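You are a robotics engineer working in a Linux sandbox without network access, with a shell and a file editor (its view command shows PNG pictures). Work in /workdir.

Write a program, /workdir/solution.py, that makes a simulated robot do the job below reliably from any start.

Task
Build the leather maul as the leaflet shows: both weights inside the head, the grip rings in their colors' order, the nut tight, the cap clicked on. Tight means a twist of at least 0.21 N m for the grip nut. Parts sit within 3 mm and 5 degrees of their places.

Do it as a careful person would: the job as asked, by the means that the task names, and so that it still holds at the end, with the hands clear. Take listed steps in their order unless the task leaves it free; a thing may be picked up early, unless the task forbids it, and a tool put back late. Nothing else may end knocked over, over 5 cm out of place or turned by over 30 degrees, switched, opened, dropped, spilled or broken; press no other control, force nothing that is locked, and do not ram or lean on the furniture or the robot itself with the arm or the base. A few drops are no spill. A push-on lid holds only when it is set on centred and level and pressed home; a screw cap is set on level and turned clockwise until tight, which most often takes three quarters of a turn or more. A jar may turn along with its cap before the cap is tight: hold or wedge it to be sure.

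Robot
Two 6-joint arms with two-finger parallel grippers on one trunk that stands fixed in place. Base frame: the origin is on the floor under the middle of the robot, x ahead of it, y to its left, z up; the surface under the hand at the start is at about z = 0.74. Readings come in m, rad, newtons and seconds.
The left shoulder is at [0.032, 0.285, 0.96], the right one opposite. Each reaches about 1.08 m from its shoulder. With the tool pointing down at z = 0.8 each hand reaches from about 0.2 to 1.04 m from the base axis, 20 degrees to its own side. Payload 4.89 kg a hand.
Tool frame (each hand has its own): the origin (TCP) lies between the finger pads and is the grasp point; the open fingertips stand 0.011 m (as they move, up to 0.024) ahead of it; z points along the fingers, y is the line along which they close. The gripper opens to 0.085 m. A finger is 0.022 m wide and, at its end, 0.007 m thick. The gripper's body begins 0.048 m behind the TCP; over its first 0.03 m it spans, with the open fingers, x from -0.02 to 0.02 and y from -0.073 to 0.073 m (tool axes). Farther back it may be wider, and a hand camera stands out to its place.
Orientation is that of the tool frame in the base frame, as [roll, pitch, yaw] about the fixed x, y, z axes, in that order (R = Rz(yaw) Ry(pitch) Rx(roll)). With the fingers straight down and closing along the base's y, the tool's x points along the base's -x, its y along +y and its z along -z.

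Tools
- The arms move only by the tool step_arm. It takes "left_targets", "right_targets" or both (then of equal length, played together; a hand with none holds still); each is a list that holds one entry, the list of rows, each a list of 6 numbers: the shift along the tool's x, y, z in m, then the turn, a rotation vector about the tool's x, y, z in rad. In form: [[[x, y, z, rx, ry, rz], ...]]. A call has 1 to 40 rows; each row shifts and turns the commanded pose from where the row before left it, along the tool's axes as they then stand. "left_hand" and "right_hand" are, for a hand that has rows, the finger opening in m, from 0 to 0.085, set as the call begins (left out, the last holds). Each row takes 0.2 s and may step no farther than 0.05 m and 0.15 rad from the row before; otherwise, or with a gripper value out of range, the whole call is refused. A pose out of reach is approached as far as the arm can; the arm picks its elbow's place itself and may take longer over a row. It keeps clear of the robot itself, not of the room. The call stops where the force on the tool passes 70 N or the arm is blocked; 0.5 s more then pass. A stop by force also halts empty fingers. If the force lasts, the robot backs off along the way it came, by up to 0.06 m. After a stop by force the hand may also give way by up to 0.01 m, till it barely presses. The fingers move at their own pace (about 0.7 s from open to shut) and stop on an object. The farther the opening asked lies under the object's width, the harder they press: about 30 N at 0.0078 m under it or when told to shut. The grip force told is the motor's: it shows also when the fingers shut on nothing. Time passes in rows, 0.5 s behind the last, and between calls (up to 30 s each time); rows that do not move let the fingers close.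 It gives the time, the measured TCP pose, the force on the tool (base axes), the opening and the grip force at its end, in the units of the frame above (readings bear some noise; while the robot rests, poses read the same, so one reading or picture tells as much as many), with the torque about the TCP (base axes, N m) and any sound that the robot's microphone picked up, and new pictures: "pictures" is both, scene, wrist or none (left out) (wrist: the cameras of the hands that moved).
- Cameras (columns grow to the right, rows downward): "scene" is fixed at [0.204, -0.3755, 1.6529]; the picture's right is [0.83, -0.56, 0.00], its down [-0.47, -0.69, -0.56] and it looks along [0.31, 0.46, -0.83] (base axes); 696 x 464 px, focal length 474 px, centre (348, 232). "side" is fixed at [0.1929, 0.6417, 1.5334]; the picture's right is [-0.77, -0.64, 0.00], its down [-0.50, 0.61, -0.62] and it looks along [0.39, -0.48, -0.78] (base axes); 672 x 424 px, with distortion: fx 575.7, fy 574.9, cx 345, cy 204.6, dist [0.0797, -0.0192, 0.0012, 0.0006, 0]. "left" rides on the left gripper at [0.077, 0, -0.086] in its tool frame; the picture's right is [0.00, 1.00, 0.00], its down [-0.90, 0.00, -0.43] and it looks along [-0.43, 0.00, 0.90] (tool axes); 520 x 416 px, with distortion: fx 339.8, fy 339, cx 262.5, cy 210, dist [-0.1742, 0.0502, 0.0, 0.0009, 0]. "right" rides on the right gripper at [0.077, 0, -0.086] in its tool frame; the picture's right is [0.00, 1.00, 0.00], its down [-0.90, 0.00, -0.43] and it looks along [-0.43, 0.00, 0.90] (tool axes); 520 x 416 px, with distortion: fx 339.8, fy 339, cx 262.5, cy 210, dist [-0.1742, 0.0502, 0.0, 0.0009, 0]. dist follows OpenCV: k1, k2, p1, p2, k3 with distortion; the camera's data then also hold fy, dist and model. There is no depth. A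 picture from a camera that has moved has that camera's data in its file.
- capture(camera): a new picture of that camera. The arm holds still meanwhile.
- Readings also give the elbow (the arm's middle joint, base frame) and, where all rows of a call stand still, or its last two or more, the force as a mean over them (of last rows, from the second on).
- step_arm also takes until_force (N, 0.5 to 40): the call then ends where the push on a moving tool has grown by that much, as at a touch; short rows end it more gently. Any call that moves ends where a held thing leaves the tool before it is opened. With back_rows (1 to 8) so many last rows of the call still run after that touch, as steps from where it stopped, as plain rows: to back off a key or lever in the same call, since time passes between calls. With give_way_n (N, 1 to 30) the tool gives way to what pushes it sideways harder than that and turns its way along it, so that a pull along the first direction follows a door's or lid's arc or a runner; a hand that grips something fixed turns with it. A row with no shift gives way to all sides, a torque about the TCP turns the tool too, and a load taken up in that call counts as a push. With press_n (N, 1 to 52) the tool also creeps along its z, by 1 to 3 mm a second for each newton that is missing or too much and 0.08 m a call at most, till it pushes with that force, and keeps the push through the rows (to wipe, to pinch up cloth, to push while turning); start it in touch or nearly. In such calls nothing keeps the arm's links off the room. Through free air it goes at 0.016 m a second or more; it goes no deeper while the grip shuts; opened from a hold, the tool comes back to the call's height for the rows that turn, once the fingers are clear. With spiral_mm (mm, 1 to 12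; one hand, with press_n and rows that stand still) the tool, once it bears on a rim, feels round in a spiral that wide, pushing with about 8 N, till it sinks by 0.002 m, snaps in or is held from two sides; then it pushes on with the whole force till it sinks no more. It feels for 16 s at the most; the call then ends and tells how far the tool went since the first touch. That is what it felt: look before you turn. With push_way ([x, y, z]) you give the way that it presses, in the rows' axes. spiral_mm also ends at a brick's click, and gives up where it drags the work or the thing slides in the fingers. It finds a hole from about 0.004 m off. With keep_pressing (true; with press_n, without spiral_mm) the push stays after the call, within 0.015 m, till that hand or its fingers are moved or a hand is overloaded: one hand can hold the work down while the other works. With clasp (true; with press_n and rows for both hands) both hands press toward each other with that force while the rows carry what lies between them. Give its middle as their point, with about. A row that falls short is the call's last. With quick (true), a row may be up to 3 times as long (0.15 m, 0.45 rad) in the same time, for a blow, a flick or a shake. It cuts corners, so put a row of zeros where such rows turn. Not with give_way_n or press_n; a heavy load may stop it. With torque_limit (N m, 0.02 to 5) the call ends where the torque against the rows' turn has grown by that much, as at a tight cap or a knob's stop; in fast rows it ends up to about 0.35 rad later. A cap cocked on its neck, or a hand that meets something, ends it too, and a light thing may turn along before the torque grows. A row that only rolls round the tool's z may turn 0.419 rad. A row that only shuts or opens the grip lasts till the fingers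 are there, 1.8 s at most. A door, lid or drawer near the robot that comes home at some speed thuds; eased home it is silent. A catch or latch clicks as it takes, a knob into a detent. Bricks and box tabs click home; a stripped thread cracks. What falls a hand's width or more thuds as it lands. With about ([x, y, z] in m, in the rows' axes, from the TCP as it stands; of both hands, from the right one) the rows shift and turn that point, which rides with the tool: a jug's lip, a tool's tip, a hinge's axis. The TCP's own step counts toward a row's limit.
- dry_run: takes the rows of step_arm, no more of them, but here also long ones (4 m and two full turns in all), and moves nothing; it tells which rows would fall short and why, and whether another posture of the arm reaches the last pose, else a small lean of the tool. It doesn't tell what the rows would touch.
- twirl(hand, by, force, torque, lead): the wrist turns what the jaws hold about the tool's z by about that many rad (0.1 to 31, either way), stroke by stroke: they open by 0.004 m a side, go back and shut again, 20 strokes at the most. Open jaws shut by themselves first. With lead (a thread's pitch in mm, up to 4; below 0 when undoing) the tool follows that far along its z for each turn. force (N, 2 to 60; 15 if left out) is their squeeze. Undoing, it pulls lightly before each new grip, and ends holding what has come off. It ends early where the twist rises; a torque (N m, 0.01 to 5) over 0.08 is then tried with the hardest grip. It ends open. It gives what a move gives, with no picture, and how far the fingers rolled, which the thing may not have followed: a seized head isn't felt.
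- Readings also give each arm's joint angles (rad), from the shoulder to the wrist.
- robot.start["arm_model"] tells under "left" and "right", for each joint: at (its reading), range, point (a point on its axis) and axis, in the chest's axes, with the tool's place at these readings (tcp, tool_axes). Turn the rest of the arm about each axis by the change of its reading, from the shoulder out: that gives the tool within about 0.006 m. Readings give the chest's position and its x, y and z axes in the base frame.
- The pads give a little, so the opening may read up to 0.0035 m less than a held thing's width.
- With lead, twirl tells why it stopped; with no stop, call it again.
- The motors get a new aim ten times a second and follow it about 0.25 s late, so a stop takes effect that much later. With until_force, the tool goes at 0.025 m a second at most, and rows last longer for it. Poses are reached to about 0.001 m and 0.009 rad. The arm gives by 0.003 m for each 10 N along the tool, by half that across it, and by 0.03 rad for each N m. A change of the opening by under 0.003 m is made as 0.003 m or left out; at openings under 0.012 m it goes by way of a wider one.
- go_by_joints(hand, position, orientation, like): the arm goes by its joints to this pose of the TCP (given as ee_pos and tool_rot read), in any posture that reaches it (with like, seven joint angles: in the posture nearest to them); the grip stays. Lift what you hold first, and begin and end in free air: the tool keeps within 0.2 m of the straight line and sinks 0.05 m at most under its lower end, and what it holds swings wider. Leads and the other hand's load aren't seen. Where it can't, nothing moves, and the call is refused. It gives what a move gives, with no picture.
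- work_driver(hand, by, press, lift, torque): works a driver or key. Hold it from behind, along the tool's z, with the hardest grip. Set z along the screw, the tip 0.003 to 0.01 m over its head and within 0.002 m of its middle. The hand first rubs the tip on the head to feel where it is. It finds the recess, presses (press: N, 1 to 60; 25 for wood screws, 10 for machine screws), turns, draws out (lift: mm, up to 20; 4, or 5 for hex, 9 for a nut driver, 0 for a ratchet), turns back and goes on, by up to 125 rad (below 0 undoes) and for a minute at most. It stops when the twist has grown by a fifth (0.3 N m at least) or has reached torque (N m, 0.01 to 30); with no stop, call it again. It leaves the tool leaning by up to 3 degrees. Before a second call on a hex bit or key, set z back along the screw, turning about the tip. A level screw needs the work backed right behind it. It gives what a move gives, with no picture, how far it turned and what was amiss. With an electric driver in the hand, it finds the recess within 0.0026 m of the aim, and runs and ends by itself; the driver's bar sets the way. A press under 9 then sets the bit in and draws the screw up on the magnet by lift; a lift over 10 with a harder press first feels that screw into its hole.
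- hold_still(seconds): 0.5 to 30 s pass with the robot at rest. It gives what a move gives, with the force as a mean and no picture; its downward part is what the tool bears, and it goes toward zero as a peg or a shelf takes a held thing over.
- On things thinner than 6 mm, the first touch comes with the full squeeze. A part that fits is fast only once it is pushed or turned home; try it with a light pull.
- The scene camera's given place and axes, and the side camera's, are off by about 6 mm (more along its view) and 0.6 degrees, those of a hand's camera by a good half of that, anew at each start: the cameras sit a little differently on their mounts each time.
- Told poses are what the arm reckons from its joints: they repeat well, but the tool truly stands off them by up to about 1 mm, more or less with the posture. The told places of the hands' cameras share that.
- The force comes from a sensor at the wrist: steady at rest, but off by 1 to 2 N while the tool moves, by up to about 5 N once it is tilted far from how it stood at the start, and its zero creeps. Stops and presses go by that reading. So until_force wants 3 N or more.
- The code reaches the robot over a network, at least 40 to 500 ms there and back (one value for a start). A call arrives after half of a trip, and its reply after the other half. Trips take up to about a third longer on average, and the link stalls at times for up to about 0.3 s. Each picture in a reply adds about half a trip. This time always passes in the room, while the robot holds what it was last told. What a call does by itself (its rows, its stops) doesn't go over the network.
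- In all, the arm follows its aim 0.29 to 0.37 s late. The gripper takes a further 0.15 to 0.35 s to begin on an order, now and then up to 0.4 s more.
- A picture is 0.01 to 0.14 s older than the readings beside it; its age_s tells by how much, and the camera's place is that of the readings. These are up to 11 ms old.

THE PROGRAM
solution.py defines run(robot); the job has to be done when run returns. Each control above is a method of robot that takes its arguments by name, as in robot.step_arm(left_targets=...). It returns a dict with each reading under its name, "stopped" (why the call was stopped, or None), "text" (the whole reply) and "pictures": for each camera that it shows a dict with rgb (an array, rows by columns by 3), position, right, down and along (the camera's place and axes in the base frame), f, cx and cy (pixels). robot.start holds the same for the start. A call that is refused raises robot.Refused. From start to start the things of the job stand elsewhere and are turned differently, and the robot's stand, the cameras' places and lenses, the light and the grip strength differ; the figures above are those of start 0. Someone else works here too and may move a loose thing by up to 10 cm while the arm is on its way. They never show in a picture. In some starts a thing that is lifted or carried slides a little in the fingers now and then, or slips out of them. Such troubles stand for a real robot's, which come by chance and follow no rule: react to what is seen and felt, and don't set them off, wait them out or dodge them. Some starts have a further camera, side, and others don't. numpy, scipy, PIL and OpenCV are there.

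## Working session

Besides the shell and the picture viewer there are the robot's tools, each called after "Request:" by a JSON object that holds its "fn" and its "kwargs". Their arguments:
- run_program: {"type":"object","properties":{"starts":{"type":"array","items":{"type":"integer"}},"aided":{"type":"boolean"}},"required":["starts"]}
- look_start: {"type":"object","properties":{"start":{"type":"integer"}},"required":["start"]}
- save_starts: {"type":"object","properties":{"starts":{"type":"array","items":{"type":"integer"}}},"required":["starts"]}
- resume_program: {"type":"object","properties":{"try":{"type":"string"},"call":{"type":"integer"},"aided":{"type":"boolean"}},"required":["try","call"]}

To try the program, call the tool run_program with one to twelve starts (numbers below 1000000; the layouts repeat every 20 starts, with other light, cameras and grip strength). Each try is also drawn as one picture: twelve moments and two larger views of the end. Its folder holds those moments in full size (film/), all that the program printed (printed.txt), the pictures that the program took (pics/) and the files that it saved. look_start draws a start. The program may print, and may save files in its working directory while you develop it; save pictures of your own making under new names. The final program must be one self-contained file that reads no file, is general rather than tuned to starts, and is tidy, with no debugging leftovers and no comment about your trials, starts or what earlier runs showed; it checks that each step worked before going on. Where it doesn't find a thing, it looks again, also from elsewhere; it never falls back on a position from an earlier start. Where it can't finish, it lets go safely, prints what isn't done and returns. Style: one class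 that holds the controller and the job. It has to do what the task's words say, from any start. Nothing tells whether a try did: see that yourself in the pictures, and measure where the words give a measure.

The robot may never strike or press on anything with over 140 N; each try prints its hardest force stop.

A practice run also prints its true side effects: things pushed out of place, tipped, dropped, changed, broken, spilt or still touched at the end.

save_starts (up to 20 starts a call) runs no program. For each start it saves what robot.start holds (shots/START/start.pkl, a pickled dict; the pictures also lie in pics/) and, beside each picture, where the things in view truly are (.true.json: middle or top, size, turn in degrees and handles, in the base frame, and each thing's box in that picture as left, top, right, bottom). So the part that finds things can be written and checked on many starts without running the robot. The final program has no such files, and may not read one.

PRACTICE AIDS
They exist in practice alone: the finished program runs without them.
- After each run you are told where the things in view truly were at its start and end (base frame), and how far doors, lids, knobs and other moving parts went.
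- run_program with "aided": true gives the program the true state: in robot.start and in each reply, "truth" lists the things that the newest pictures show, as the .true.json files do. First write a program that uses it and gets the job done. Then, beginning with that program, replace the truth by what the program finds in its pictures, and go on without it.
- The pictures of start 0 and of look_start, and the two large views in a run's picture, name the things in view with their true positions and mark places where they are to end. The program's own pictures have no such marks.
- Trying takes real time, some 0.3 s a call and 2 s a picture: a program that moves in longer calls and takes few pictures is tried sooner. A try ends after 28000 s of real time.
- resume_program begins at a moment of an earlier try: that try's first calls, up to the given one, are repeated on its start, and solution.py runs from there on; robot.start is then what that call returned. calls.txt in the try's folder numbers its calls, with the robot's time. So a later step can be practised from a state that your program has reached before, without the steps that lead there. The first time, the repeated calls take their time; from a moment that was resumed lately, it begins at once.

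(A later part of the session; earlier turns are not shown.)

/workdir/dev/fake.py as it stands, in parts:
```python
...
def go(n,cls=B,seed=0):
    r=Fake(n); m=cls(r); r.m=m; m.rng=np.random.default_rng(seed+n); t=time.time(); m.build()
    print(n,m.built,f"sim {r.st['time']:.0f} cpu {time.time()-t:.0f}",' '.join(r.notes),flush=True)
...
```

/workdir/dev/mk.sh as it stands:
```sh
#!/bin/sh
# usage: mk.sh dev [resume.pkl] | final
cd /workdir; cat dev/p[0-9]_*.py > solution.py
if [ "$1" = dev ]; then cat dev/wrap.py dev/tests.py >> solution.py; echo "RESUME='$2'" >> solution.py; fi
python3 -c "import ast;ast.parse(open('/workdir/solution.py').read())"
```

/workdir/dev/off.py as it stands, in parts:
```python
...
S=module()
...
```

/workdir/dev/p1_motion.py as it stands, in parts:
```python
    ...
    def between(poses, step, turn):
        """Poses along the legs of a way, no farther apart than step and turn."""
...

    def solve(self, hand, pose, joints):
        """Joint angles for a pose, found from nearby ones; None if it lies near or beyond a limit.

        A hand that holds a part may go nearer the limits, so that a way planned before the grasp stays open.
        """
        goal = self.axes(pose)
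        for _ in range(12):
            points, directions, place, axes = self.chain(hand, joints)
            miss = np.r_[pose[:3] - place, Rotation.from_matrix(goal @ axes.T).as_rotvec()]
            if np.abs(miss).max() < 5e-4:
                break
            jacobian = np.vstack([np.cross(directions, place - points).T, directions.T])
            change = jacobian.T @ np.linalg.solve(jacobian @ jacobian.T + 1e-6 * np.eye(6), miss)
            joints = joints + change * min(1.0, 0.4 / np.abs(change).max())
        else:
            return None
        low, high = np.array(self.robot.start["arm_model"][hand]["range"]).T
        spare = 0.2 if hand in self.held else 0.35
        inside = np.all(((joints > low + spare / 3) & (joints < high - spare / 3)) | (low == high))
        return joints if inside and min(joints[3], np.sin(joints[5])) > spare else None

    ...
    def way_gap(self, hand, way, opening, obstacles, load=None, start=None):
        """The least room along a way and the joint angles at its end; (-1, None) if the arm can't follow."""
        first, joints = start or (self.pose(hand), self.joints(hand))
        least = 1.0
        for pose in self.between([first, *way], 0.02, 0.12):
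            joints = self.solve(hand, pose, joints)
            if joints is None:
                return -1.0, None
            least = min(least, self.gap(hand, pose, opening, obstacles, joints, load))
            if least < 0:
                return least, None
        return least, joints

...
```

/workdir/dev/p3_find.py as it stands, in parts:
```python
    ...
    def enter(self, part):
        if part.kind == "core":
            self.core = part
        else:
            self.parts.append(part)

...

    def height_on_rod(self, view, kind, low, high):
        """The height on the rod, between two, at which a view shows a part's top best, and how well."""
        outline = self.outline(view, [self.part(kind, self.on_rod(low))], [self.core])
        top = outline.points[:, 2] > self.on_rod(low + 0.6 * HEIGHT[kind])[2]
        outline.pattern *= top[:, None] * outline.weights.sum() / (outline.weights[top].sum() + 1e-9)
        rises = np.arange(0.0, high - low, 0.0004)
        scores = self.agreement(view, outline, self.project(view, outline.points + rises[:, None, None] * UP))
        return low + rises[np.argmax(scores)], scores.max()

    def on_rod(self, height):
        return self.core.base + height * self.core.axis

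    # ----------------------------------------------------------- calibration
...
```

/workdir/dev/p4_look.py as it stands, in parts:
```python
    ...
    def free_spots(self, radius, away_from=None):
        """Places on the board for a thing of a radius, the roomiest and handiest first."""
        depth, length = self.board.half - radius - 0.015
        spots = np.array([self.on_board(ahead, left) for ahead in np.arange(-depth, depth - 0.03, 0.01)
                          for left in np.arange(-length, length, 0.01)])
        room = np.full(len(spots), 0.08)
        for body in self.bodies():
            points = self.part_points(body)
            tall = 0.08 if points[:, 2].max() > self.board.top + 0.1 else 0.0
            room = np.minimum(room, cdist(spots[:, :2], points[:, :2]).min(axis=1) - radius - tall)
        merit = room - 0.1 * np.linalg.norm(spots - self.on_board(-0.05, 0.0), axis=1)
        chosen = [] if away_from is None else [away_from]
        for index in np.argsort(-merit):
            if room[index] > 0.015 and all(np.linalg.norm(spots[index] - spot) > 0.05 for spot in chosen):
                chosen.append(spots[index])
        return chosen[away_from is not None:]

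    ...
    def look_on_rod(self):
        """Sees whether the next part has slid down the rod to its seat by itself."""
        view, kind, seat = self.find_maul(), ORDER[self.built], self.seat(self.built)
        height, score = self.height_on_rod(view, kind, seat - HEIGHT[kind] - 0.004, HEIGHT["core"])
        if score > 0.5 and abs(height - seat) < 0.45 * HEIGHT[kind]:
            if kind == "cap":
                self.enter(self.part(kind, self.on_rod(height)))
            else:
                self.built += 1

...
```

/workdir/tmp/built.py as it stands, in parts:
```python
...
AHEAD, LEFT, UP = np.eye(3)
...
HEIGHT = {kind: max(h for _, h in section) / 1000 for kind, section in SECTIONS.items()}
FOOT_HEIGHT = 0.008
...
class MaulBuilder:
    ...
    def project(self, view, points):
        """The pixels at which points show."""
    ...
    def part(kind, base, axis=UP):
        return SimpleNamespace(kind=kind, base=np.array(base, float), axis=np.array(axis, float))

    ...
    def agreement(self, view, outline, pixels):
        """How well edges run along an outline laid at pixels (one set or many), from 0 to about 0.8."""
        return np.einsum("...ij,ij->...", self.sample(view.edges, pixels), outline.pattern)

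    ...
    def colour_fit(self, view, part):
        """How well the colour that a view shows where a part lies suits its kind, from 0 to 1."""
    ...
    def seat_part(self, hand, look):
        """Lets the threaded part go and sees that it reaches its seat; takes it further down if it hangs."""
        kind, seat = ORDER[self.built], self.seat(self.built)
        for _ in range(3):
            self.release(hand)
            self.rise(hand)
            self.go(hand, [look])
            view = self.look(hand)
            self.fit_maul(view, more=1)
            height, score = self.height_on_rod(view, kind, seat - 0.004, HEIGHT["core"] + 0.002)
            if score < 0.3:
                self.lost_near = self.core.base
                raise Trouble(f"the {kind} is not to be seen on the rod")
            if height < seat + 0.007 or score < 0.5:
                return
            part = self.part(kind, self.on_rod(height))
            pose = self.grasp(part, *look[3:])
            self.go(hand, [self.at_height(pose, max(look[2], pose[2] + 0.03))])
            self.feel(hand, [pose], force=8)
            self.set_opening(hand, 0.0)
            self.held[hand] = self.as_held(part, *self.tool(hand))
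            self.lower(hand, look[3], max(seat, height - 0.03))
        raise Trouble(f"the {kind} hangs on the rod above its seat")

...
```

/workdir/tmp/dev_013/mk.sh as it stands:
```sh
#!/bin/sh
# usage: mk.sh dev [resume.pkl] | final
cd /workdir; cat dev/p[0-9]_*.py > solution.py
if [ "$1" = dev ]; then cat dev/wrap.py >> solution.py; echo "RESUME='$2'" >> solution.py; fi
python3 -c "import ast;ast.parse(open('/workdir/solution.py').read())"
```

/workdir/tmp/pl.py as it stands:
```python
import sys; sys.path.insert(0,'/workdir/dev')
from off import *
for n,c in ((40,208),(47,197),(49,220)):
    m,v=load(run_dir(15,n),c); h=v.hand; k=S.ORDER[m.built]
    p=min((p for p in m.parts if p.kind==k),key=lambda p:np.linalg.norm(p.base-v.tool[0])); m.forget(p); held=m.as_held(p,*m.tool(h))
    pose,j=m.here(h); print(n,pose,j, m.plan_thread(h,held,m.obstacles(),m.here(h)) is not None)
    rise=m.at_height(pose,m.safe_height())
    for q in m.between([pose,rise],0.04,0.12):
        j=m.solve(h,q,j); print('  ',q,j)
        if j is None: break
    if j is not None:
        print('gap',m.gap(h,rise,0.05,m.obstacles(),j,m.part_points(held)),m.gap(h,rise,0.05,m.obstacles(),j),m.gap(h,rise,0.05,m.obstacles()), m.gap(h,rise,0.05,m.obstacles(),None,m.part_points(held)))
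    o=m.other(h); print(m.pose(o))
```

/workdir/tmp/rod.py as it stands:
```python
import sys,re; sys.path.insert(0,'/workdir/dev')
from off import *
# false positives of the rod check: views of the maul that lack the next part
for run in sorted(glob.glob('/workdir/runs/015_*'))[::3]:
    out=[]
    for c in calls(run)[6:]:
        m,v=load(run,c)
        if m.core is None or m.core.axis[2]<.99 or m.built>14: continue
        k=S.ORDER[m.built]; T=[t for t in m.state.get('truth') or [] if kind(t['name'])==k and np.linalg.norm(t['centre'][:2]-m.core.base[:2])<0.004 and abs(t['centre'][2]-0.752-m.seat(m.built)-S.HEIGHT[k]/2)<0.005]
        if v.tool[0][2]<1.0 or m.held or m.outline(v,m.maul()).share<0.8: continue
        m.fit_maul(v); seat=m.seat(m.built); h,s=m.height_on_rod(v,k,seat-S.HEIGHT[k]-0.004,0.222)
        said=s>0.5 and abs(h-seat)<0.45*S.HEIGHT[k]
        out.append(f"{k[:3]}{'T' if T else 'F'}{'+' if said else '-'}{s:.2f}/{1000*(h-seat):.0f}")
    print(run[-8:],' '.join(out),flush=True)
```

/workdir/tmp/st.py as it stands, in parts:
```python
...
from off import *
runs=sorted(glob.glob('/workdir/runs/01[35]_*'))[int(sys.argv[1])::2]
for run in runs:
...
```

```bash
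cd /workdir && python3 - <<'E'
p='dev/p3_find.py'; s=open(p).read()
old=s[s.index('    def height_on_rod'):s.index('    def on_rod')]
new='''    def height_on_rod(self, view, kind, low, high):
        """The height on the rod, between two, at which a view shows a part's top best, and how well."""
        start = max(low, FOOT_HEIGHT)
        outline = self.outline(view, [self.part(kind, self.on_rod(start))], [self.core])
        top = outline.points[:, 2] > self.on_rod(start + 0.6 * HEIGHT[kind])[2]
        outline.pattern *= top[:, None] * outline.weights.sum() / (outline.weights[top].sum() + 1e-9)
        heights = np.arange(low, high, 0.0004)
        points = outline.points + (heights - start)[:, None, None] * UP
        scores = self.agreement(view, outline, self.project(view, points))
        return heights[np.argmax(scores)], scores.max()

'''
s=s.replace(old,new); open(p,'w').write(s)
p='dev/p4_look.py'; s=open(p).read()
s=s.replace('''        if score > 0.5 and abs(height - seat) < 0.45 * HEIGHT[kind]:
            if kind == "cap":
                self.enter(self.part(kind, self.on_rod(height)))
''','''        part = self.part(kind, self.on_rod(height))
        if score > 0.45 and abs(height - seat) < 0.6 * HEIGHT[kind] and self.colour_fit(view, part) > 0.3:
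            if kind == "cap":
                self.enter(part)
''')
open(p,'w').write(s)
s=open('tmp/rod.py').read()
s=s.replace("said=s>0.5 and abs(h-seat)<0.45*S.HEIGHT[k]","cf=m.colour_fit(v,m.part(k,m.on_rod(h))); said=s>0.45 and abs(h-seat)<0.6*S.HEIGHT[k] and cf>0.3")
s=s.replace('''        out.append(f"{k[:3]}{'T' if T else 'F'}{'+' if said else '-'}{s:.2f}/{1000*(h-seat):.0f}")''','''        if bool(T)!=said or (T and (cf<0.7 or s<0.55)) or (not T and cf>0.1): out.append(f"{c}:{k[:3]}{'T' if T else 'F'}{'+' if said else '-'}{s:.2f}/{1000*(h-seat):.0f}/{cf:.2f}")''').replace('[::3]','[int(sys.argv[1])::2]')
open('tmp/rod.py','w').write(s)
E
cat > tmp/f19.py <<'E'
import sys; sys.path.insert(0,'/workdir/dev')
from fake import *
class C(B):
    def set_down(m,h):
        r=super().set_down(h); print('set down at',m.parts[-1].base,m.core.base); return r
    def pick(m,p,h,w):
        if p.kind=='cap': print('pick',p.base,h,w[-1])
        return super().pick(p,h,w)
go(19,C)
E
(OMP_NUM_THREADS=1 timeout 500 python3 tmp/rod.py 0 > tmp/o0.txt 2>&1; OMP_NUM_THREADS=1 python3 tmp/f19.py >> tmp/o0.txt) & OMP_NUM_THREADS=1 timeout 560 python3 tmp/rod.py 1 > tmp/o1.txt 2>&1; wait; cat tmp/o1.txt tmp/o0.txt
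```

```text
_start41 230:nutF-0.31/-5/0.14 232:nutF-0.32/-4/0.14 243:nutF-0.24/-12/0.12 245:nutF-0.19/-15/0.12 267:nutF-0.10/-15/0.12
_start45 
_start47 
_start54 
_start57 63:heaF-0.43/-52/1.00 105:colF-0.29/3/0.32 206:redF-0.75/-16/1.00 208:redF-0.76/-15/1.00
_start59 
_start40 243:capF-0.67/-2/0.14
_start44 
_start46 44:weiF-0.66/-19/1.00 46:weiF-0.69/-18/1.00 65:heaF-0.55/-49/0.99 219:pomF-0.44/-14/1.00 221:pomF-0.40/-12/0.91 224:pomF-0.34/-13/0.94
_start49 32:weiF-0.14/-17/0.96 65:weiT+0.54/2/1.00 238:pomF-0.44/-14/1.00 240:pomF-0.45/-14/1.00 271:capF-0.65/-2/0.23
_start56 89:heaF-0.40/-51/1.00 115:heaF-0.41/-51/1.00 141:heaF-0.41/-51/1.00 167:heaF-0.40/-51/1.00 193:heaF-0.40/-51/1.00 219:heaF-0.40/-50/1.00
_start58 
pick [ 0.89 -0.03  0.75] right [ 0.88 -0.03  0.78  3.14  0.26]
set down at [0.83 0.01 0.75] [ 0.64 -0.05  0.75]
pick [0.83 0.01 0.75] right [ 0.83  0.    0.78 -1.57  0.26]
set down at [0.76 0.11 0.75] [ 0.64 -0.05  0.75]
pick [0.76 0.11 0.75] left [0.76 0.11 0.78 0.   0.  ]
19 15 sim 466 cpu 55 weiL53 weiL53 heaL53 colR53 unreachable right [ 0.76 -0.17  1.03] blaL53 broR15 creR0 redR0 redR0 creR0 broR15 blaR0 pomL0 nutL15 capR15 DOWN unreachable right [0.83 0.01 1.03] capR15 DOWN capL0
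```

```bash
cd /workdir && sed -i 's/self.colour_fit(view, part) > 0.3:/self.colour_fit(view, part) > 0.45:/; s/np.arange(-depth, depth - 0.03, 0.01)/np.arange(-depth, 0.3 * depth, 0.01)/' dev/p4_look.py && cat > dev/tests.py <<'E'
STOP={0:4,1:4,18:3,3:6,10:5}
TESTS={0:[('tip',0),('tip',2)],1:[('tip',1),('tip',3)],18:[('tip',1)],3:[('tip',4),('before',5)],10:[('carry',2),('carry',3)],
       16:[('hold',14),('tip',12)],17:[('after',10),('tip',13)],6:[('tip',8),('carry',13)]}
E
sh dev/mk.sh dev; (OMP_NUM_THREADS=1 timeout 560 python3 dev/fake.py 1 3 4 5 8 10 11 19 2>&1 | cut -c1-220 > tmp/o1.txt &  OMP_NUM_THREADS=1 timeout 560 python3 dev/fake.py 2 13 14 15 16 17 18 12 2>&1 | cut -c1-220 > tmp/o0.txt; wait); cat tmp/o0.txt tmp/o1.txt
```

```text
2 15 sim 438 cpu 56 weiR53 weiL53 heaL53 colR53 blaR53 broR53 creR0 redR0 redR0 creR0 broR15 blaR0 pomL0 nutR0 capL15 DOWN capL0
13 15 sim 416 cpu 30 weiL53 weiL53 heaL53 colR53 blaR53 broR53 creR0 redR0 redR0 creR0 broR0 blaR0 pomL0 nutR0 capL0
14 15 sim 432 cpu 26 weiL53 weiL-20 DOWN weiL53 heaL53 colL53 blaL53 unreachable left [0.7  0.11 1.03] broR53 creR0 redL0 redR0 creR0 broR0 blaR0 pomL0 nutL0 capR0
15 15 sim 442 cpu 28 weiL53 weiL53 heaL53 colL53 blaR53 broR53 creR0 redR0 redR0 creR20 DOWN creR0 broL0 blaR0 pomL0 nutL0 capR0
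16 15 sim 428 cpu 40 weiL53 weiL53 heaL53 colL53 blaL53 broR53 creR0 redR0 redR0 creR0 broL15 blaR0 pomL0 nutR0 capL0
17 15 sim 433 cpu 35 weiR53 weiL53 heaL53 colR53 blaL53 broR53 creR0 redL0 redR0 creR0 broR0 blaR0 pomR0 nutL0 capL0
18 15 sim 418 cpu 33 weiL53 unreachable left [0.68 0.03 1.03] weiR53 heaL53 colL53 blaR53 broR53 creR0 redR0 redR0 creR0 broR0 blaR0 pomL0 nutR0 capL0
12 15 sim 451 cpu 94 weiL53 weiL53 heaL53 colL53 blaR53 broR53 creR0 redR0 redR0 creR0 broR0 blaR0 pomR15 nutL0 capL15 DOWN capR0
1 15 sim 416 cpu 36 weiR53 weiL53 heaL53 colL53 blaL53 broR53 creR0 redR0 redR0 creR0 broR0 blaR0 pomL0 nutL0 capR0
3 15 sim 423 cpu 40 weiL53 weiL53 heaL53 colL53 blaR53 broR53 creR0 redR0 redR0 creR0 broL15 blaR0 pomL0 nutL0 capL0
4 15 sim 474 cpu 82 weiL53 unreachable left [0.75 0.11 1.03] weiR53 heaL53 colL53 unreachable left [0.75 0.11 1.03] blaR53 unreachable right [ 0.75 -0.13  1.03] broL53 creR0 redR0 redR0 creR0 broR20 DOWN broL0 blaR0 pomR
5 15 sim 456 cpu 40 weiL53 weiL53 heaL53 colR53 blaL53 broR53 creR0 redR0 redR20 DOWN redL0 creR0 broL15 blaR0 pomL0 nutR0 capR0
8 15 sim 418 cpu 43 weiL53 weiL53 heaL53 colL53 blaR53 broR53 creR0 redR0 redR0 creR0 broL0 blaR0 pomL0 nutL0 capL0
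10 15 sim 434 cpu 70 weiL53 weiL53 heaL53 colL53 blaR53 broR53 unreachable right [0.63 0.1  1.03] creL53 redR0 redR0 creR0 broR0 blaR0 pomL15 nutL0 capL0
11 15 sim 425 cpu 75 weiL53 weiL53 heaL53 colR53 blaL53 broR53 unreachable right [ 0.72 -0.25  1.03] creR0 redR0 redR0 creR0 broR0 blaR0 pomL0 nutR0 capL0
19 15 sim 444 cpu 36 weiL53 weiL53 heaL53 colR53 unreachable right [ 0.76 -0.17  1.03] blaL53 broR15 creR0 redR0 redR0 creR0 broR15 blaR0 pomL0 nutL15 capR15 DOWN capL0
```

```bash
cd /workdir && python3 - <<'E'
p='dev/p1_motion.py'; s=open(p).read()
s=s.replace('''    def solve(self, hand, pose, joints):
        """Joint angles for a pose, found from nearby ones; None if it lies near or beyond a limit.

        A hand that holds a part may go nearer the limits, so that a way planned before the grasp stays open.
        """''','''    def solve(self, hand, pose, joints, spare=0.2):
        """Joint angles for a pose, found from nearby ones; None if elbow or wrist lack so many rad to spare."""''')
s=s.replace("        spare = 0.2 if hand in self.held else 0.35\n","")
s=s.replace('''        """The least room along a way and the joint angles at its end; (-1, None) if the arm can't follow."""''','''        """The least room along a way and the joint angles at its end; (-1, None) if the arm can't follow.

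        A way may begin nearer the arm's limits than it goes on, so that a hand can leave where it was sent.
        """''')
s=s.replace('''        for pose in self.between([first, *way], 0.02, 0.12):
            joints = self.solve(hand, pose, joints)
''','''        for count, pose in enumerate(self.between([first, *way], 0.02, 0.12)):
            joints = self.solve(hand, pose, joints, min(0.2 + 0.03 * count, 0.33))
''')
open(p,'w').write(s)
E
sh dev/mk.sh dev; OMP_NUM_THREADS=1 python3 tmp/pl.py | grep -E '^4[079]'; (OMP_NUM_THREADS=1 timeout 500 python3 dev/fake.py 4 10 11 19 6 2>&1 | cut -c1-220 > tmp/o1.txt &  OMP_NUM_THREADS=1 timeout 500 python3 dev/fake.py 2 14 18 12 7 2>&1 | cut -c1-220 > tmp/o0.txt; wait); cat tmp/o0.txt tmp/o1.txt
```

```text
40 [ 0.74  0.1   0.78 -0.    0.  ] [0.49 1.1  0.   0.83 1.92 1.57 0.5 ] True
47 [0.82 0.15 0.78 0.53 0.26] [0.13 1.06 0.   0.85 1.71 1.41 0.64] True
49 [0.82 0.07 0.78 2.88 0.26] [ 0.47  1.16  0.    0.77  2.13  1.74 -2.43] True
2 15 sim 411 cpu 33 weiR53 weiL53 heaL53 colR53 blaR53 broR53 creR0 redR0 redR0 creR0 broR15 blaR0 pomL0 nutR0 capR0
14 15 sim 431 cpu 26 weiL53 weiL-20 DOWN weiL53 heaL53 colL53 blaL53 broR53 creR0 redL0 redR0 creR0 broR0 blaR0 pomL0 nutL0 capR0
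18 15 sim 409 cpu 32 weiL53 weiL53 heaL53 colL53 blaR53 broR53 creR0 redR0 redR0 creR0 broR0 blaR0 pomL0 nutR0 capL0
12 15 sim 451 cpu 91 weiL53 weiL53 heaL53 colL53 blaR53 broR53 creR0 redR0 redR0 creR0 broR0 blaR0 pomR15 nutL0 capL15 DOWN capR0
7 15 sim 465 cpu 89 corR35 DOWN weiL53 weiL53 heaL53 colR53 blaL53 broR53 creR0 redL15 redR0 creR0 broR0 blaR0 pomR0 nutL15 capR15 DOWN capR0
4 15 sim 457 cpu 50 weiL53 weiL53 heaL53 colL53 blaL53 broR53 creR0 redR0 redR0 creR0 broR20 DOWN broL0 blaR0 pomR15 nutL0 capR45 DOWN capL0
10 15 sim 419 cpu 30 weiL53 weiL53 heaL53 colL53 blaR53 broR53 creR0 redR0 redR0 creR0 broR0 blaR0 pomL15 nutL0 capL0
11 15 sim 421 cpu 40 weiL53 weiL53 heaL53 colR53 blaL53 broR53 creR0 redR0 redR0 creR0 broR0 blaR0 pomL0 nutR0 capL0
19 15 sim 444 cpu 42 weiL53 weiL53 heaL53 colR53 blaL53 broR15 creR0 redR0 redR0 creR0 broR15 blaR0 pomL0 nutL15 capR15 DOWN capL0
6 15 sim 418 cpu 42 weiL53 weiL53 heaL53 colL53 blaR53 broR53 creR0 redR0 redR0 creR0 broR15 blaR0 pomL0 nutL15 capR0
```

Request:
{"fn": "run_program", "kwargs": {"starts": [60,61,78,63,70,76,77,66,79,67], "aided": true}}

```text
start 60: the program ran to its end; ended at 293 s after 107 calls; force stops 0; side effects: none; picture: runs/016_start60/film.png
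truly, at the start (base frame, m): maul core middle [0.495, -0.071, 0.863], turned -81.0 degrees; maul weight middle [0.554, 0.135, 0.762], turned -6.0 degrees; maul weight middle [0.539, 0.306, 0.762], turned -35.0 degrees; maul head middle [0.542, 0.423, 0.782], turned 48.0 degrees; brass collar middle [0.585, 0.063, 0.757], turned 27.0 degrees; black grip ring middle [0.741, 0.043, 0.759], turned -75.0 degrees; brown grip ring middle [0.58, -0.229, 0.759], turned -127.0 degrees; cream grip ring middle [0.751, -0.228, 0.759], turned -105.0 degrees; red grip ring middle [0.557, 0.187, 0.759], turned 98.0 degrees; red grip ring middle [0.71, -0.149, 0.759], turned 24.0 degrees; cream grip ring middle [0.585, -0.091, 0.759], turned -90.0 degrees; brown grip ring middle [0.657, 0.073, 0.759], turned -118.0 degrees; black grip ring middle [0.578, -0.29, 0.759], turned -72.0 degrees; pommel disc middle [0.742, 0.098, 0.757], turned 88.0 degrees; grip nut middle [0.659, 0.156, 0.759], turned 159.0 degrees; end cap middle [0.594, 0.274, 0.76], turned -129.0 degrees
truly, at the end (base frame, m): maul core middle [0.495, -0.071, 0.863], turned -81.0 degrees; maul weight middle [0.495, -0.071, 0.77], turned 13.0 degrees; maul weight middle [0.495, -0.071, 0.79], turned 25.0 degrees; maul head middle [0.495, -0.071, 0.79], turned 54.0 degrees; brass collar middle [0.495, -0.071, 0.825], turned -17.0 degrees; black grip ring middle [0.741, 0.043, 0.759], turned -74.0 degrees; brown grip ring middle [0.58, -0.229, 0.759], turned -127.0 degrees; cream grip ring middle [0.751, -0.228, 0.759], turned -105.0 degrees; red grip ring middle [0.557, 0.187, 0.759], turned 98.0 degrees; red grip ring middle [0.71, -0.149, 0.759], turned 24.0 degrees; cream grip ring middle [0.585, -0.091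, 0.759], turned -90.0 degrees; brown grip ring middle [0.657, 0.073, 0.759], turned -118.0 degrees; black grip ring middle [0.578, -0.29, 0.759], turned -71.0 degrees; pommel disc middle [0.742, 0.098, 0.757], turned 88.0 degrees; grip nut middle [0.659, 0.156, 0.759], turned 160.0 degrees; end cap middle [0.594, 0.274, 0.76], turned -129.0 degrees
built 4 tight False t 293 cpu 66 top 0.7521; 32:TEST tip weight; 34:heard: thud; 36:TROUBLE the weight slipped out of the fingers; 37:search ['weight']; 67:TROUBLE the head slipped out of the fingers; 68:search ['head']; 80:TEST tip head; 85:TROUBLE the head slipped out of the fingers; 86:search ['head']

start 61: the program ran to its end; ended at 322 s after 109 calls; force stops 0; side effects: none; picture: runs/016_start61/film.png
truly, at the start (base frame, m): maul core middle [0.511, 0.051, 0.863], turned -177.0 degrees; maul weight middle [0.525, -0.036, 0.762], turned 103.0 degrees; maul weight middle [0.495, 0.255, 0.762], turned 173.0 degrees; maul head middle [0.564, 0.355, 0.782], turned 68.0 degrees; brass collar middle [0.671, 0.198, 0.757], turned -169.0 degrees; black grip ring middle [0.596, 0.076, 0.759], turned -25.0 degrees; brown grip ring middle [0.552, -0.361, 0.759], turned 102.0 degrees; cream grip ring middle [0.696, -0.359, 0.759], turned -151.0 degrees; red grip ring middle [0.567, -0.155, 0.759], turned 76.0 degrees; red grip ring middle [0.649, -0.243, 0.759], turned 165.0 degrees; cream grip ring middle [0.519, -0.092, 0.759], turned -99.0 degrees; brown grip ring middle [0.754, -0.11, 0.759], turned 30.0 degrees; black grip ring middle [0.612, -0.303, 0.759], turned 149.0 degrees; pommel disc middle [0.709, 0.104, 0.757], turned -64.0 degrees; grip nut middle [0.663, 0.256, 0.759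], turned -48.0 degrees; end cap middle [0.744, 0.011, 0.76], turned -141.0 degrees
truly, at the end (base frame, m): maul core middle [0.512, 0.051, 0.863], turned -177.0 degrees; maul weight middle [0.512, 0.051, 0.77], turned 74.0 degrees; maul weight middle [0.512, 0.051, 0.79], turned -122.0 degrees; maul head middle [0.512, 0.051, 0.79], turned 85.0 degrees; brass collar middle [0.512, 0.051, 0.825], turned 153.0 degrees; black grip ring middle [0.596, 0.076, 0.759], turned -25.0 degrees; brown grip ring middle [0.552, -0.361, 0.759], turned 102.0 degrees; cream grip ring middle [0.696, -0.359, 0.759], turned -151.0 degrees; red grip ring middle [0.567, -0.155, 0.759], turned 76.0 degrees; red grip ring middle [0.649, -0.243, 0.759], turned 165.0 degrees; cream grip ring middle [0.519, -0.092, 0.759], turned -99.0 degrees; brown grip ring middle [0.754, -0.11, 0.759], turned 30.0 degrees; black grip ring middle [0.512, 0.051, 0.837], turned 59.0 degrees; pommel disc middle [0.709, 0.104, 0.757], turned -64.0 degrees; grip nut middle [0.663, 0.256, 0.759], turned -48.0 degrees; end cap middle [0.744, 0.011, 0.76], turned -141.0 degrees
built 5 tight False t 322 cpu 65 top 0.7518; 45:TEST tip weight; 47:heard: thud; 49:TROUBLE the weight slipped out of the fingers; 50:search ['weight']; 81:TEST tip collar; 83:heard: thud; 85:TROUBLE the collar slipped out of the fingers; 86:search ['collar']

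start 78: the program ran to its end; ended at 207 s after 72 calls; force stops 0; side effects: none; picture: runs/016_start78/film.png
truly, at the start (base frame, m): maul core middle [0.536, -0.052, 0.863], turned -14.0 degrees; maul weight middle [0.526, 0.121, 0.762], turned -131.0 degrees; maul weight middle [0.506, 0.18, 0.762], turned 1.0 degrees; maul head middle [0.612, 0.307, 0.782], turned -33.0 degrees; brass collar middle [0.685, 0.114, 0.757], turned 76.0 degrees; black grip ring middle [0.703, -0.231, 0.759], turned 4.0 degrees; brown grip ring middle [0.5, -0.365, 0.759], turned -81.0 degrees; cream grip ring middle [0.759, -0.294, 0.759], turned -63.0 degrees; red grip ring middle [0.561, -0.126, 0.759], turned 77.0 degrees; red grip ring middle [0.693, -0.334, 0.759], turned -112.0 degrees; cream grip ring middle [0.491, -0.233, 0.759], turned 136.0 degrees; brown grip ring middle [0.644, -0.081, 0.759], turned 10.0 degrees; black grip ring middle [0.499, -0.3, 0.759], turned 34.0 degrees; pommel disc middle [0.611, 0.088, 0.757], turned -138.0 degrees; grip nut middle [0.742, -0.104, 0.759], turned -175.0 degrees; end cap middle [0.764, 0.126, 0.76], turned 2.0 degrees
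truly, at the end (base frame, m): maul core middle [0.537, -0.051, 0.863], turned -14.0 degrees; maul weight middle [0.537, -0.05, 0.79], turned -100.0 degrees; maul weight middle [0.537, -0.051, 0.77], turned -29.0 degrees; maul head middle [0.537, -0.051, 0.79], turned -18.0 degrees; brass collar middle [0.685, 0.114, 0.757], turned 76.0 degrees; black grip ring middle [0.703, -0.231, 0.759], turned 4.0 degrees; brown grip ring middle [0.5, -0.365, 0.759], turned -81.0 degrees; cream grip ring middle [0.759, -0.294, 0.759], turned -63.0 degrees; red grip ring middle [0.561, -0.126, 0.759], turned 77.0 degrees; red grip ring middle [0.693, -0.334, 0.759], turned -112.0 degrees; cream grip ring middle [0.491, -0.233, 0.759], turned 136.0 degrees; brown grip ring middle [0.644, -0.081, 0.759], turned 10.0 degrees; black grip ring middle [0.499, -0.3, 0.759], turned 34.0 degrees; pommel disc middle [0.611, 0.088, 0.757], turned -138.0 degrees; grip nut middle [0.742, -0.104, 0.759], turned -175.0 degrees; end cap middle [0.764, 0.126, 0.76], turned 2.0 degrees
built 3 tight False t 207 cpu 57 top 0.7523; 46:TEST tip weight; 48:heard: thud; 50:TROUBLE the weight slipped out of the fingers; 51:search ['weight']; 68:jam head at 0.027

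start 63: the program ran to its end; ended at 360 s after 120 calls; force stops 0; side effects: none; picture: runs/016_start63/film.png
truly, at the start (base frame, m): maul core middle [0.605, 0.075, 0.863], turned -47.0 degrees; maul weight middle [0.572, 0.181, 0.762], turned -69.0 degrees; maul weight middle [0.593, 0.262, 0.762], turned 115.0 degrees; maul head middle [0.666, 0.341, 0.782], turned 158.0 degrees; brass collar middle [0.73, 0.109, 0.757], turned -28.0 degrees; black grip ring middle [0.691, -0.02, 0.759], turned -111.0 degrees; brown grip ring middle [0.583, -0.291, 0.759], turned 100.0 degrees; cream grip ring middle [0.762, -0.255, 0.759], turned 107.0 degrees; red grip ring middle [0.607, -0.1, 0.759], turned -161.0 degrees; red grip ring middle [0.783, -0.326, 0.759], turned -91.0 degrees; cream grip ring middle [0.603, -0.01, 0.759], turned 179.0 degrees; brown grip ring middle [0.707, 0.04, 0.759], turned -73.0 degrees; black grip ring middle [0.593, -0.2, 0.759], turned 12.0 degrees; pommel disc middle [0.71, 0.255, 0.757], turned -90.0 degrees; grip nut middle [0.816, 0.17, 0.759], turned 59.0 degrees; end cap middle [0.82, 0.253, 0.76], turned -153.0 degrees
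truly, at the end (base frame, m): maul core middle [0.604, 0.075, 0.863], turned -46.0 degrees; maul weight middle [0.604, 0.074, 0.79], turned -25.0 degrees; maul weight middle [0.604, 0.074, 0.77], turned 115.0 degrees; maul head middle [0.604, 0.074, 0.79], turned -157.0 degrees; brass collar middle [0.604, 0.075, 0.825], turned -43.0 degrees; black grip ring middle [0.691, -0.02, 0.759], turned -111.0 degrees; brown grip ring middle [0.604, 0.075, 0.85], turned 55.0 degrees; cream grip ring middle [0.762, -0.255, 0.759], turned 107.0 degrees; red grip ring middle [0.607, -0.1, 0.759], turned -161.0 degrees; red grip ring middle [0.783, -0.326, 0.759], turned -91.0 degrees; cream grip ring middle [0.603, -0.01, 0.759], turned 179.0 degrees; brown grip ring middle [0.707, 0.04, 0.759], turned -73.0 degrees; black grip ring middle [0.604, 0.074, 0.837], turned -14.0 degrees; pommel disc middle [0.71, 0.255, 0.757], turned -90.0 degrees; grip nut middle [0.816, 0.17, 0.759], turned 59.0 degrees; end cap middle [0.82, 0.253, 0.76], turned -153.0 degrees
built 6 tight False t 360 cpu 71 top 0.7516; 91:TEST tip black ring; 95:TROUBLE the black ring slipped out of the fingers; 96:search ['black ring']; 110:TEST before brown ring

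start 70: the program ran to its end; ended at 365 s after 126 calls; force stops 0; side effects: none; picture: runs/016_start70/film.png
truly, at the start (base frame, m): maul core middle [0.489, 0.178, 0.863], turned 165.0 degrees; maul weight middle [0.554, -0.027, 0.762], turned 11.0 degrees; maul weight middle [0.492, 0.244, 0.762], turned -8.0 degrees; maul head middle [0.602, 0.299, 0.782], turned 25.0 degrees; brass collar middle [0.734, 0.081, 0.757], turned -55.0 degrees; black grip ring middle [0.767, -0.063, 0.759], turned 76.0 degrees; brown grip ring middle [0.528, -0.275, 0.759], turned 76.0 degrees; cream grip ring middle [0.693, -0.26, 0.759], turned -78.0 degrees; red grip ring middle [0.585, -0.075, 0.759], turned -90.0 degrees; red grip ring middle [0.755, -0.219, 0.759], turned 63.0 degrees; cream grip ring middle [0.543, -0.141, 0.759], turned 18.0 degrees; brown grip ring middle [0.663, -0.168, 0.759], turned 14.0 degrees; black grip ring middle [0.535, -0.215, 0.759], turned 5.0 degrees; pommel disc middle [0.6, 0.173, 0.757], turned 74.0 degrees; grip nut middle [0.671, 0.097, 0.759], turned -173.0 degrees; end cap middle [0.739, 0.009, 0.76], turned -151.0 degrees
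truly, at the end (base frame, m): maul core middle [0.487, 0.177, 0.863], turned 165.0 degrees; maul weight middle [0.487, 0.177, 0.79], turned -8.0 degrees; maul weight middle [0.487, 0.177, 0.77], turned -24.0 degrees; maul head middle [0.487, 0.177, 0.79], turned 46.0 degrees; brass collar middle [0.487, 0.178, 0.825], turned -30.0 degrees; black grip ring middle [0.767, -0.063, 0.759], turned 76.0 degrees; brown grip ring middle [0.528, -0.275, 0.759], turned 76.0 degrees; cream grip ring middle [0.693, -0.26, 0.759], turned -78.0 degrees; red grip ring middle [0.585, -0.075, 0.759], turned -90.0 degrees; red grip ring middle [0.755, -0.219, 0.759], turned 63.0 degrees; cream grip ring middle [0.543, -0.141, 0.759], turned 18.0 degrees; brown grip ring middle [0.663, -0.168, 0.759], turned 14.0 degrees; black grip ring middle [0.487, 0.178, 0.837], turned -120.0 degrees; pommel disc middle [0.6, 0.173, 0.757], turned 74.0 degrees; grip nut middle [0.671, 0.097, 0.759], turned -173.0 degrees; end cap middle [0.739, 0.009, 0.76], turned -151.0 degrees
built 5 tight False t 365 cpu 69 top 0.7516; 59:TEST carry head; 62:heard: thud; 64:TROUBLE the head slipped out of the fingers; 64:search ['head']; 89:TEST carry collar; 92:TROUBLE the collar slipped out of the fingers; 93:search ['collar']

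start 76: the program ran to its end; ended at 971 s after 336 calls; force stops 1, the hardest at 100 N; side effects: none; picture: runs/016_start76/film.png
truly, at the start (base frame, m): maul core middle [0.577, -0.091, 0.863], turned -81.0 degrees; maul weight middle [0.563, 0.064, 0.762], turned 177.0 degrees; maul weight middle [0.609, 0.096, 0.762], turned -169.0 degrees; maul head middle [0.681, 0.261, 0.782], turned 12.0 degrees; brass collar middle [0.687, 0.001, 0.757], turned -163.0 degrees; black grip ring middle [0.76, -0.081, 0.759], turned 54.0 degrees; brown grip ring middle [0.579, -0.409, 0.759], turned -163.0 degrees; cream grip ring middle [0.763, -0.395, 0.759], turned -62.0 degrees; red grip ring middle [0.591, -0.195, 0.759], turned 47.0 degrees; red grip ring middle [0.737, -0.337, 0.759], turned -114.0 degrees; cream grip ring middle [0.581, -0.304, 0.759], turned 123.0 degrees; brown grip ring middle [0.823, -0.073, 0.759], turned 107.0 degrees; black grip ring middle [0.593, -0.499, 0.759], turned 69.0 degrees; pommel disc middle [0.71, 0.105, 0.757], turned -90.0 degrees; grip nut middle [0.716, -0.173, 0.759], turned 99.0 degrees; end cap middle [0.802, 0.084, 0.76], turned -157.0 degrees
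truly, at the end (base frame, m): maul core middle [0.575, -0.092, 0.863], turned -81.0 degrees; maul weight middle [0.575, -0.092, 0.77], turned 161.0 degrees; maul weight middle [0.575, -0.091, 0.79], turned -131.0 degrees; maul head middle [0.575, -0.091, 0.79], turned 43.0 degrees; brass collar middle [0.575, -0.092, 0.825], turned -154.0 degrees; black grip ring middle [0.575, -0.092, 0.931], turned 67.0 degrees; brown grip ring middle [0.575, -0.092, 0.85], turned 166.0 degrees; cream grip ring middle [0.575, -0.092, 0.864], turned -58.0 degrees; red grip ring middle [0.575, -0.092, 0.89], turned 66.0 degrees; red grip ring middle [0.575, -0.092, 0.877], turned -114.0 degrees; cream grip ring middle [0.575, -0.092, 0.904], turned 119.0 degrees; brown grip ring middle [0.575, -0.092, 0.917], turned 165.0 degrees; black grip ring middle [0.575, -0.092, 0.837], turned 24.0 degrees; pommel disc middle [0.575, -0.092, 0.943], turned -93.0 degrees; grip nut middle [0.575, -0.092, 0.955], turned 54.0 degrees; end cap middle [0.575, -0.092, 0.973], turned -157.0 degrees
built 15 tight True t 971 cpu 125 top 0.7522; 45:heard: thud | stopped in row 10 (left hand): the held thing left the tool; the commanded pose is now the measured one; 46:TROUBLE the weight slipped out of the fingers; 46:search ['weight']; 87:heard: thud | stopped in row 8 (left hand): the held thing left the tool; the commanded pose is now the measured one; 88:TROUBLE the collar slipped out of the fingers; 88:search ['collar']; 117:jam black ring at 0.082; 217:heard: thud | stopped in row 14 (left hand): the held thing left the tool; the commanded pose is now the measured one; 218:TROUBLE the black ring slipped out of the fingers; 218:search ['black ring']; 248:TEST tip pommel; 252:TROUBLE the pommel slipped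 out of the fingers; 253:search ['pommel']; 278:TEST hold cap; 280:TROUBLE the left hand was stopped on its way

start 77: the program ran to its end; ended at 848 s after 308 calls; force stops 0; side effects: none; picture: runs/016_start77/film.png
truly, at the start (base frame, m): maul core middle [0.533, -0.003, 0.863], turned -146.0 degrees; maul weight middle [0.52, -0.123, 0.762], turned -75.0 degrees; maul weight middle [0.552, 0.139, 0.762], turned -169.0 degrees; maul head middle [0.506, 0.238, 0.782], turned -144.0 degrees; brass collar middle [0.746, -0.145, 0.757], turned 124.0 degrees; black grip ring middle [0.741, 0.049, 0.759], turned 63.0 degrees; brown grip ring middle [0.558, -0.356, 0.759], turned 99.0 degrees; cream grip ring middle [0.657, -0.452, 0.759], turned -74.0 degrees; red grip ring middle [0.496, 0.111, 0.759], turned -112.0 degrees; red grip ring middle [0.659, -0.396, 0.759], turned -3.0 degrees; cream grip ring middle [0.497, -0.21, 0.759], turned 5.0 degrees; brown grip ring middle [0.762, -0.214, 0.759], turned 102.0 degrees; black grip ring middle [0.524, -0.304, 0.759], turned 0.0 degrees; pommel disc middle [0.674, -0.157, 0.757], turned -142.0 degrees; grip nut middle [0.619, 0.106, 0.759], turned -160.0 degrees; end cap middle [0.62, 0.033, 0.76], turned -120.0 degrees
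truly, at the end (base frame, m): maul core middle [0.534, -0.002, 0.863], turned -146.0 degrees; maul weight middle [0.535, -0.002, 0.79], turned -106.0 degrees; maul weight middle [0.534, -0.002, 0.77], turned -124.0 degrees; maul head middle [0.535, -0.002, 0.79], turned -99.0 degrees; brass collar middle [0.535, -0.002, 0.825], turned 77.0 degrees; black grip ring middle [0.535, -0.002, 0.837], turned 47.0 degrees; brown grip ring middle [0.534, -0.002, 0.85], turned 53.0 degrees; cream grip ring middle [0.534, -0.001, 0.864], turned -79.0 degrees; red grip ring middle [0.534, -0.001, 0.891], turned -122.0 degrees; red grip ring middle [0.534, -0.001, 0.877], turned 11.0 degrees; cream grip ring middle [0.534, -0.001, 0.904], turned 5.0 degrees; brown grip ring middle [0.534, -0.001, 0.917], turned 102.0 degrees; black grip ring middle [0.534, -0.001, 0.931], turned 1.0 degrees; pommel disc middle [0.534, -0.001, 0.943], turned -141.0 degrees; grip nut middle [0.534, -0.002, 0.955], turned 158.0 degrees; end cap middle [0.534, -0.002, 0.973], turned -120.0 degrees
built 15 tight True t 848 cpu 99 top 0.7522; 27:gone ['red ring']; 38:search ['red ring']; 189:TEST after brown ring; 192:rod not in sight; 239:TEST tip nut; 243:TROUBLE the nut slipped out of the fingers; 244:search ['nut']

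start 66: the program ran to its end; ended at 711 s after 293 calls; force stops 0; side effects: none; picture: runs/016_start66/film.png
truly, at the start (base frame, m): maul core middle [0.583, 0.134, 0.863], turned 163.0 degrees; maul weight middle [0.56, 0.217, 0.762], turned 32.0 degrees; maul weight middle [0.538, 0.271, 0.762], turned -138.0 degrees; maul head middle [0.562, 0.365, 0.782], turned -49.0 degrees; brass collar middle [0.783, 0.198, 0.757], turned -105.0 degrees; black grip ring middle [0.745, -0.158, 0.759], turned -95.0 degrees; brown grip ring middle [0.567, -0.215, 0.759], turned 53.0 degrees; cream grip ring middle [0.708, -0.237, 0.759], turned 40.0 degrees; red grip ring middle [0.547, -0.112, 0.759], turned -130.0 degrees; red grip ring middle [0.709, -0.351, 0.759], turned 25.0 degrees; cream grip ring middle [0.604, -0.126, 0.759], turned -13.0 degrees; brown grip ring middle [0.829, -0.044, 0.759], turned -85.0 degrees; black grip ring middle [0.654, -0.313, 0.759], turned -101.0 degrees; pommel disc middle [0.802, 0.097, 0.757], turned -56.0 degrees; grip nut middle [0.726, 0.106, 0.759], turned -112.0 degrees; end cap middle [0.71, -0.022, 0.76], turned 103.0 degrees
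truly, at the end (base frame, m): maul core middle [0.584, 0.136, 0.863], turned 163.0 degrees; maul weight middle [0.584, 0.136, 0.77], turned 62.0 degrees; maul weight middle [0.584, 0.135, 0.79], turned -61.0 degrees; maul head middle [0.584, 0.136, 0.79], turned -4.0 degrees; brass collar middle [0.584, 0.136, 0.825], turned -135.0 degrees; black grip ring middle [0.584, 0.136, 0.931], turned -110.0 degrees; brown grip ring middle [0.584, 0.136, 0.85], turned 23.0 degrees; cream grip ring middle [0.584, 0.136, 0.863], turned 36.0 degrees; red grip ring middle [0.584, 0.136, 0.89], turned -135.0 degrees; red grip ring middle [0.584, 0.136, 0.877], turned 27.0 degrees; cream grip ring middle [0.584, 0.136, 0.904], turned -15.0 degrees; brown grip ring middle [0.584, 0.136, 0.917], turned -145.0 degrees; black grip ring middle [0.584, 0.136, 0.837], turned -127.0 degrees; pommel disc middle [0.584, 0.136, 0.942], turned -56.0 degrees; grip nut middle [0.562, -0.066, 0.766], turned -135.0 degrees; end cap middle [0.71, -0.022, 0.76], turned 103.0 degrees
Not finished: the nut is no longer where it was. Still to do: nut, cap, tightening the nut.
built 13 tight False t 711 cpu 158 top 0.7519; 92:jam black ring at 0.095; 148:TEST tip red ring; 152:TROUBLE the red ring slipped out of the fingers; 154:search ['red ring']; 226:TEST carry nut; 229:heard: thud; 231:TROUBLE the nut slipped out of the fingers; 231:search ['nut']; 241:set down nut; 248:gone ['nut']; 248:TROUBLE the nut is no longer where it was; 249:search ['nut']; 259:set down nut; 268:set down nut; 278:set down nut; 288:set down nut

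start 79: the program ran to its end; ended at 857 s after 299 calls; force stops 0; side effects: none; picture: runs/016_start79/film.png
truly, at the start (base frame, m): maul core middle [0.639, -0.052, 0.863], turned -90.0 degrees; maul weight middle [0.605, 0.161, 0.762], turned 87.0 degrees; maul weight middle [0.685, 0.209, 0.762], turned -37.0 degrees; maul head middle [0.613, 0.318, 0.782], turned 14.0 degrees; brass collar middle [0.767, -0.089, 0.757], turned -175.0 degrees; black grip ring middle [0.877, 0.025, 0.759], turned -14.0 degrees; brown grip ring middle [0.582, -0.317, 0.759], turned -63.0 degrees; cream grip ring middle [0.786, -0.344, 0.759], turned 88.0 degrees; red grip ring middle [0.656, -0.136, 0.759], turned 85.0 degrees; red grip ring middle [0.788, -0.263, 0.759], turned -153.0 degrees; cream grip ring middle [0.587, -0.151, 0.759], turned 121.0 degrees; brown grip ring middle [0.807, -0.003, 0.759], turned 87.0 degrees; black grip ring middle [0.712, -0.289, 0.759], turned -72.0 degrees; pommel disc middle [0.703, 0.062, 0.757], turned 53.0 degrees; grip nut middle [0.867, 0.12, 0.759], turned -38.0 degrees; end cap middle [0.885, -0.026, 0.76], turned 131.0 degrees
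truly, at the end (base frame, m): maul core middle [0.639, -0.052, 0.863], turned -89.0 degrees; maul weight middle [0.639, -0.052, 0.77], turned 148.0 degrees; maul weight middle [0.639, -0.052, 0.79], turned -6.0 degrees; maul head middle [0.639, -0.052, 0.79], turned 46.0 degrees; brass collar middle [0.639, -0.051, 0.825], turned -174.0 degrees; black grip ring middle [0.639, -0.051, 0.931], turned -9.0 degrees; brown grip ring middle [0.639, -0.051, 0.917], turned -61.0 degrees; cream grip ring middle [0.639, -0.052, 0.864], turned 88.0 degrees; red grip ring middle [0.639, -0.052, 0.89], turned 104.0 degrees; red grip ring middle [0.639, -0.052, 0.877], turned -152.0 degrees; cream grip ring middle [0.639, -0.052, 0.904], turned 122.0 degrees; brown grip ring middle [0.639, -0.052, 0.85], turned 118.0 degrees; black grip ring middle [0.639, -0.051, 0.837], turned -54.0 degrees; pommel disc middle [0.639, -0.051, 0.943], turned 54.0 degrees; grip nut middle [0.639, -0.052, 0.955], turned -140.0 degrees; end cap middle [0.639, -0.052, 0.973], turned 86.0 degrees
built 15 tight True t 857 cpu 127 top 0.7519; 92:jam black ring at 0.094; 100:gone ['black ring']; 110:search ['black ring']; 278:set down cap

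start 67: the program ran to its end; ended at 988 s after 312 calls; force stops 0; side effects: none; picture: runs/016_start67/film.png
truly, at the start (base frame, m): maul core middle [0.44, -0.143, 0.756], turned -102.0 degrees; maul weight middle [0.656, 0.102, 0.762], turned -136.0 degrees; maul weight middle [0.642, 0.216, 0.762], turned -90.0 degrees; maul head middle [0.726, 0.355, 0.782], turned 97.0 degrees; brass collar middle [0.756, -0.026, 0.757], turned -88.0 degrees; black grip ring middle [0.816, 0.148, 0.759], turned -149.0 degrees; brown grip ring middle [0.644, -0.262, 0.759], turned 123.0 degrees; cream grip ring middle [0.789, -0.376, 0.759], turned -127.0 degrees; red grip ring middle [0.597, 0.121, 0.759], turned -79.0 degrees; red grip ring middle [0.814, -0.284, 0.759], turned 17.0 degrees; cream grip ring middle [0.68, -0.056, 0.759], turned -158.0 degrees; brown grip ring middle [0.866, -0.172, 0.759], turned -47.0 degrees; black grip ring middle [0.698, -0.401, 0.759], turned 151.0 degrees; pommel disc middle [0.722, 0.051, 0.757], turned -156.0 degrees; grip nut middle [0.738, 0.199, 0.759], turned -138.0 degrees; end cap middle [0.812, -0.12, 0.76], turned 129.0 degrees
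truly, at the end (base frame, m): maul core middle [0.718, -0.169, 0.863], turned -104.0 degrees; maul weight middle [0.718, -0.169, 0.77], turned -106.0 degrees; maul weight middle [0.718, -0.169, 0.79], turned -45.0 degrees; maul head middle [0.718, -0.169, 0.79], turned 127.0 degrees; brass collar middle [0.718, -0.169, 0.825], turned -102.0 degrees; black grip ring middle [0.718, -0.169, 0.931], turned -119.0 degrees; brown grip ring middle [0.718, -0.169, 0.85], turned 93.0 degrees; cream grip ring middle [0.718, -0.169, 0.864], turned -108.0 degrees; red grip ring middle [0.718, -0.169, 0.891], turned 1.0 degrees; red grip ring middle [0.718, -0.169, 0.877], turned 12.0 degrees; cream grip ring middle [0.718, -0.169, 0.904], turned -161.0 degrees; brown grip ring middle [0.718, -0.169, 0.917], turned -46.0 degrees; black grip ring middle [0.718, -0.169, 0.837], turned -149.0 degrees; pommel disc middle [0.718, -0.169, 0.943], turned -157.0 degrees; grip nut middle [0.718, -0.169, 0.955], turned -102.0 degrees; end cap middle [0.718, -0.169, 0.973], turned 160.0 degrees
built 15 tight True t 988 cpu 233 top 0.7522; 27:set down core; 57:jam weight at 0.193; 292:set down cap
```

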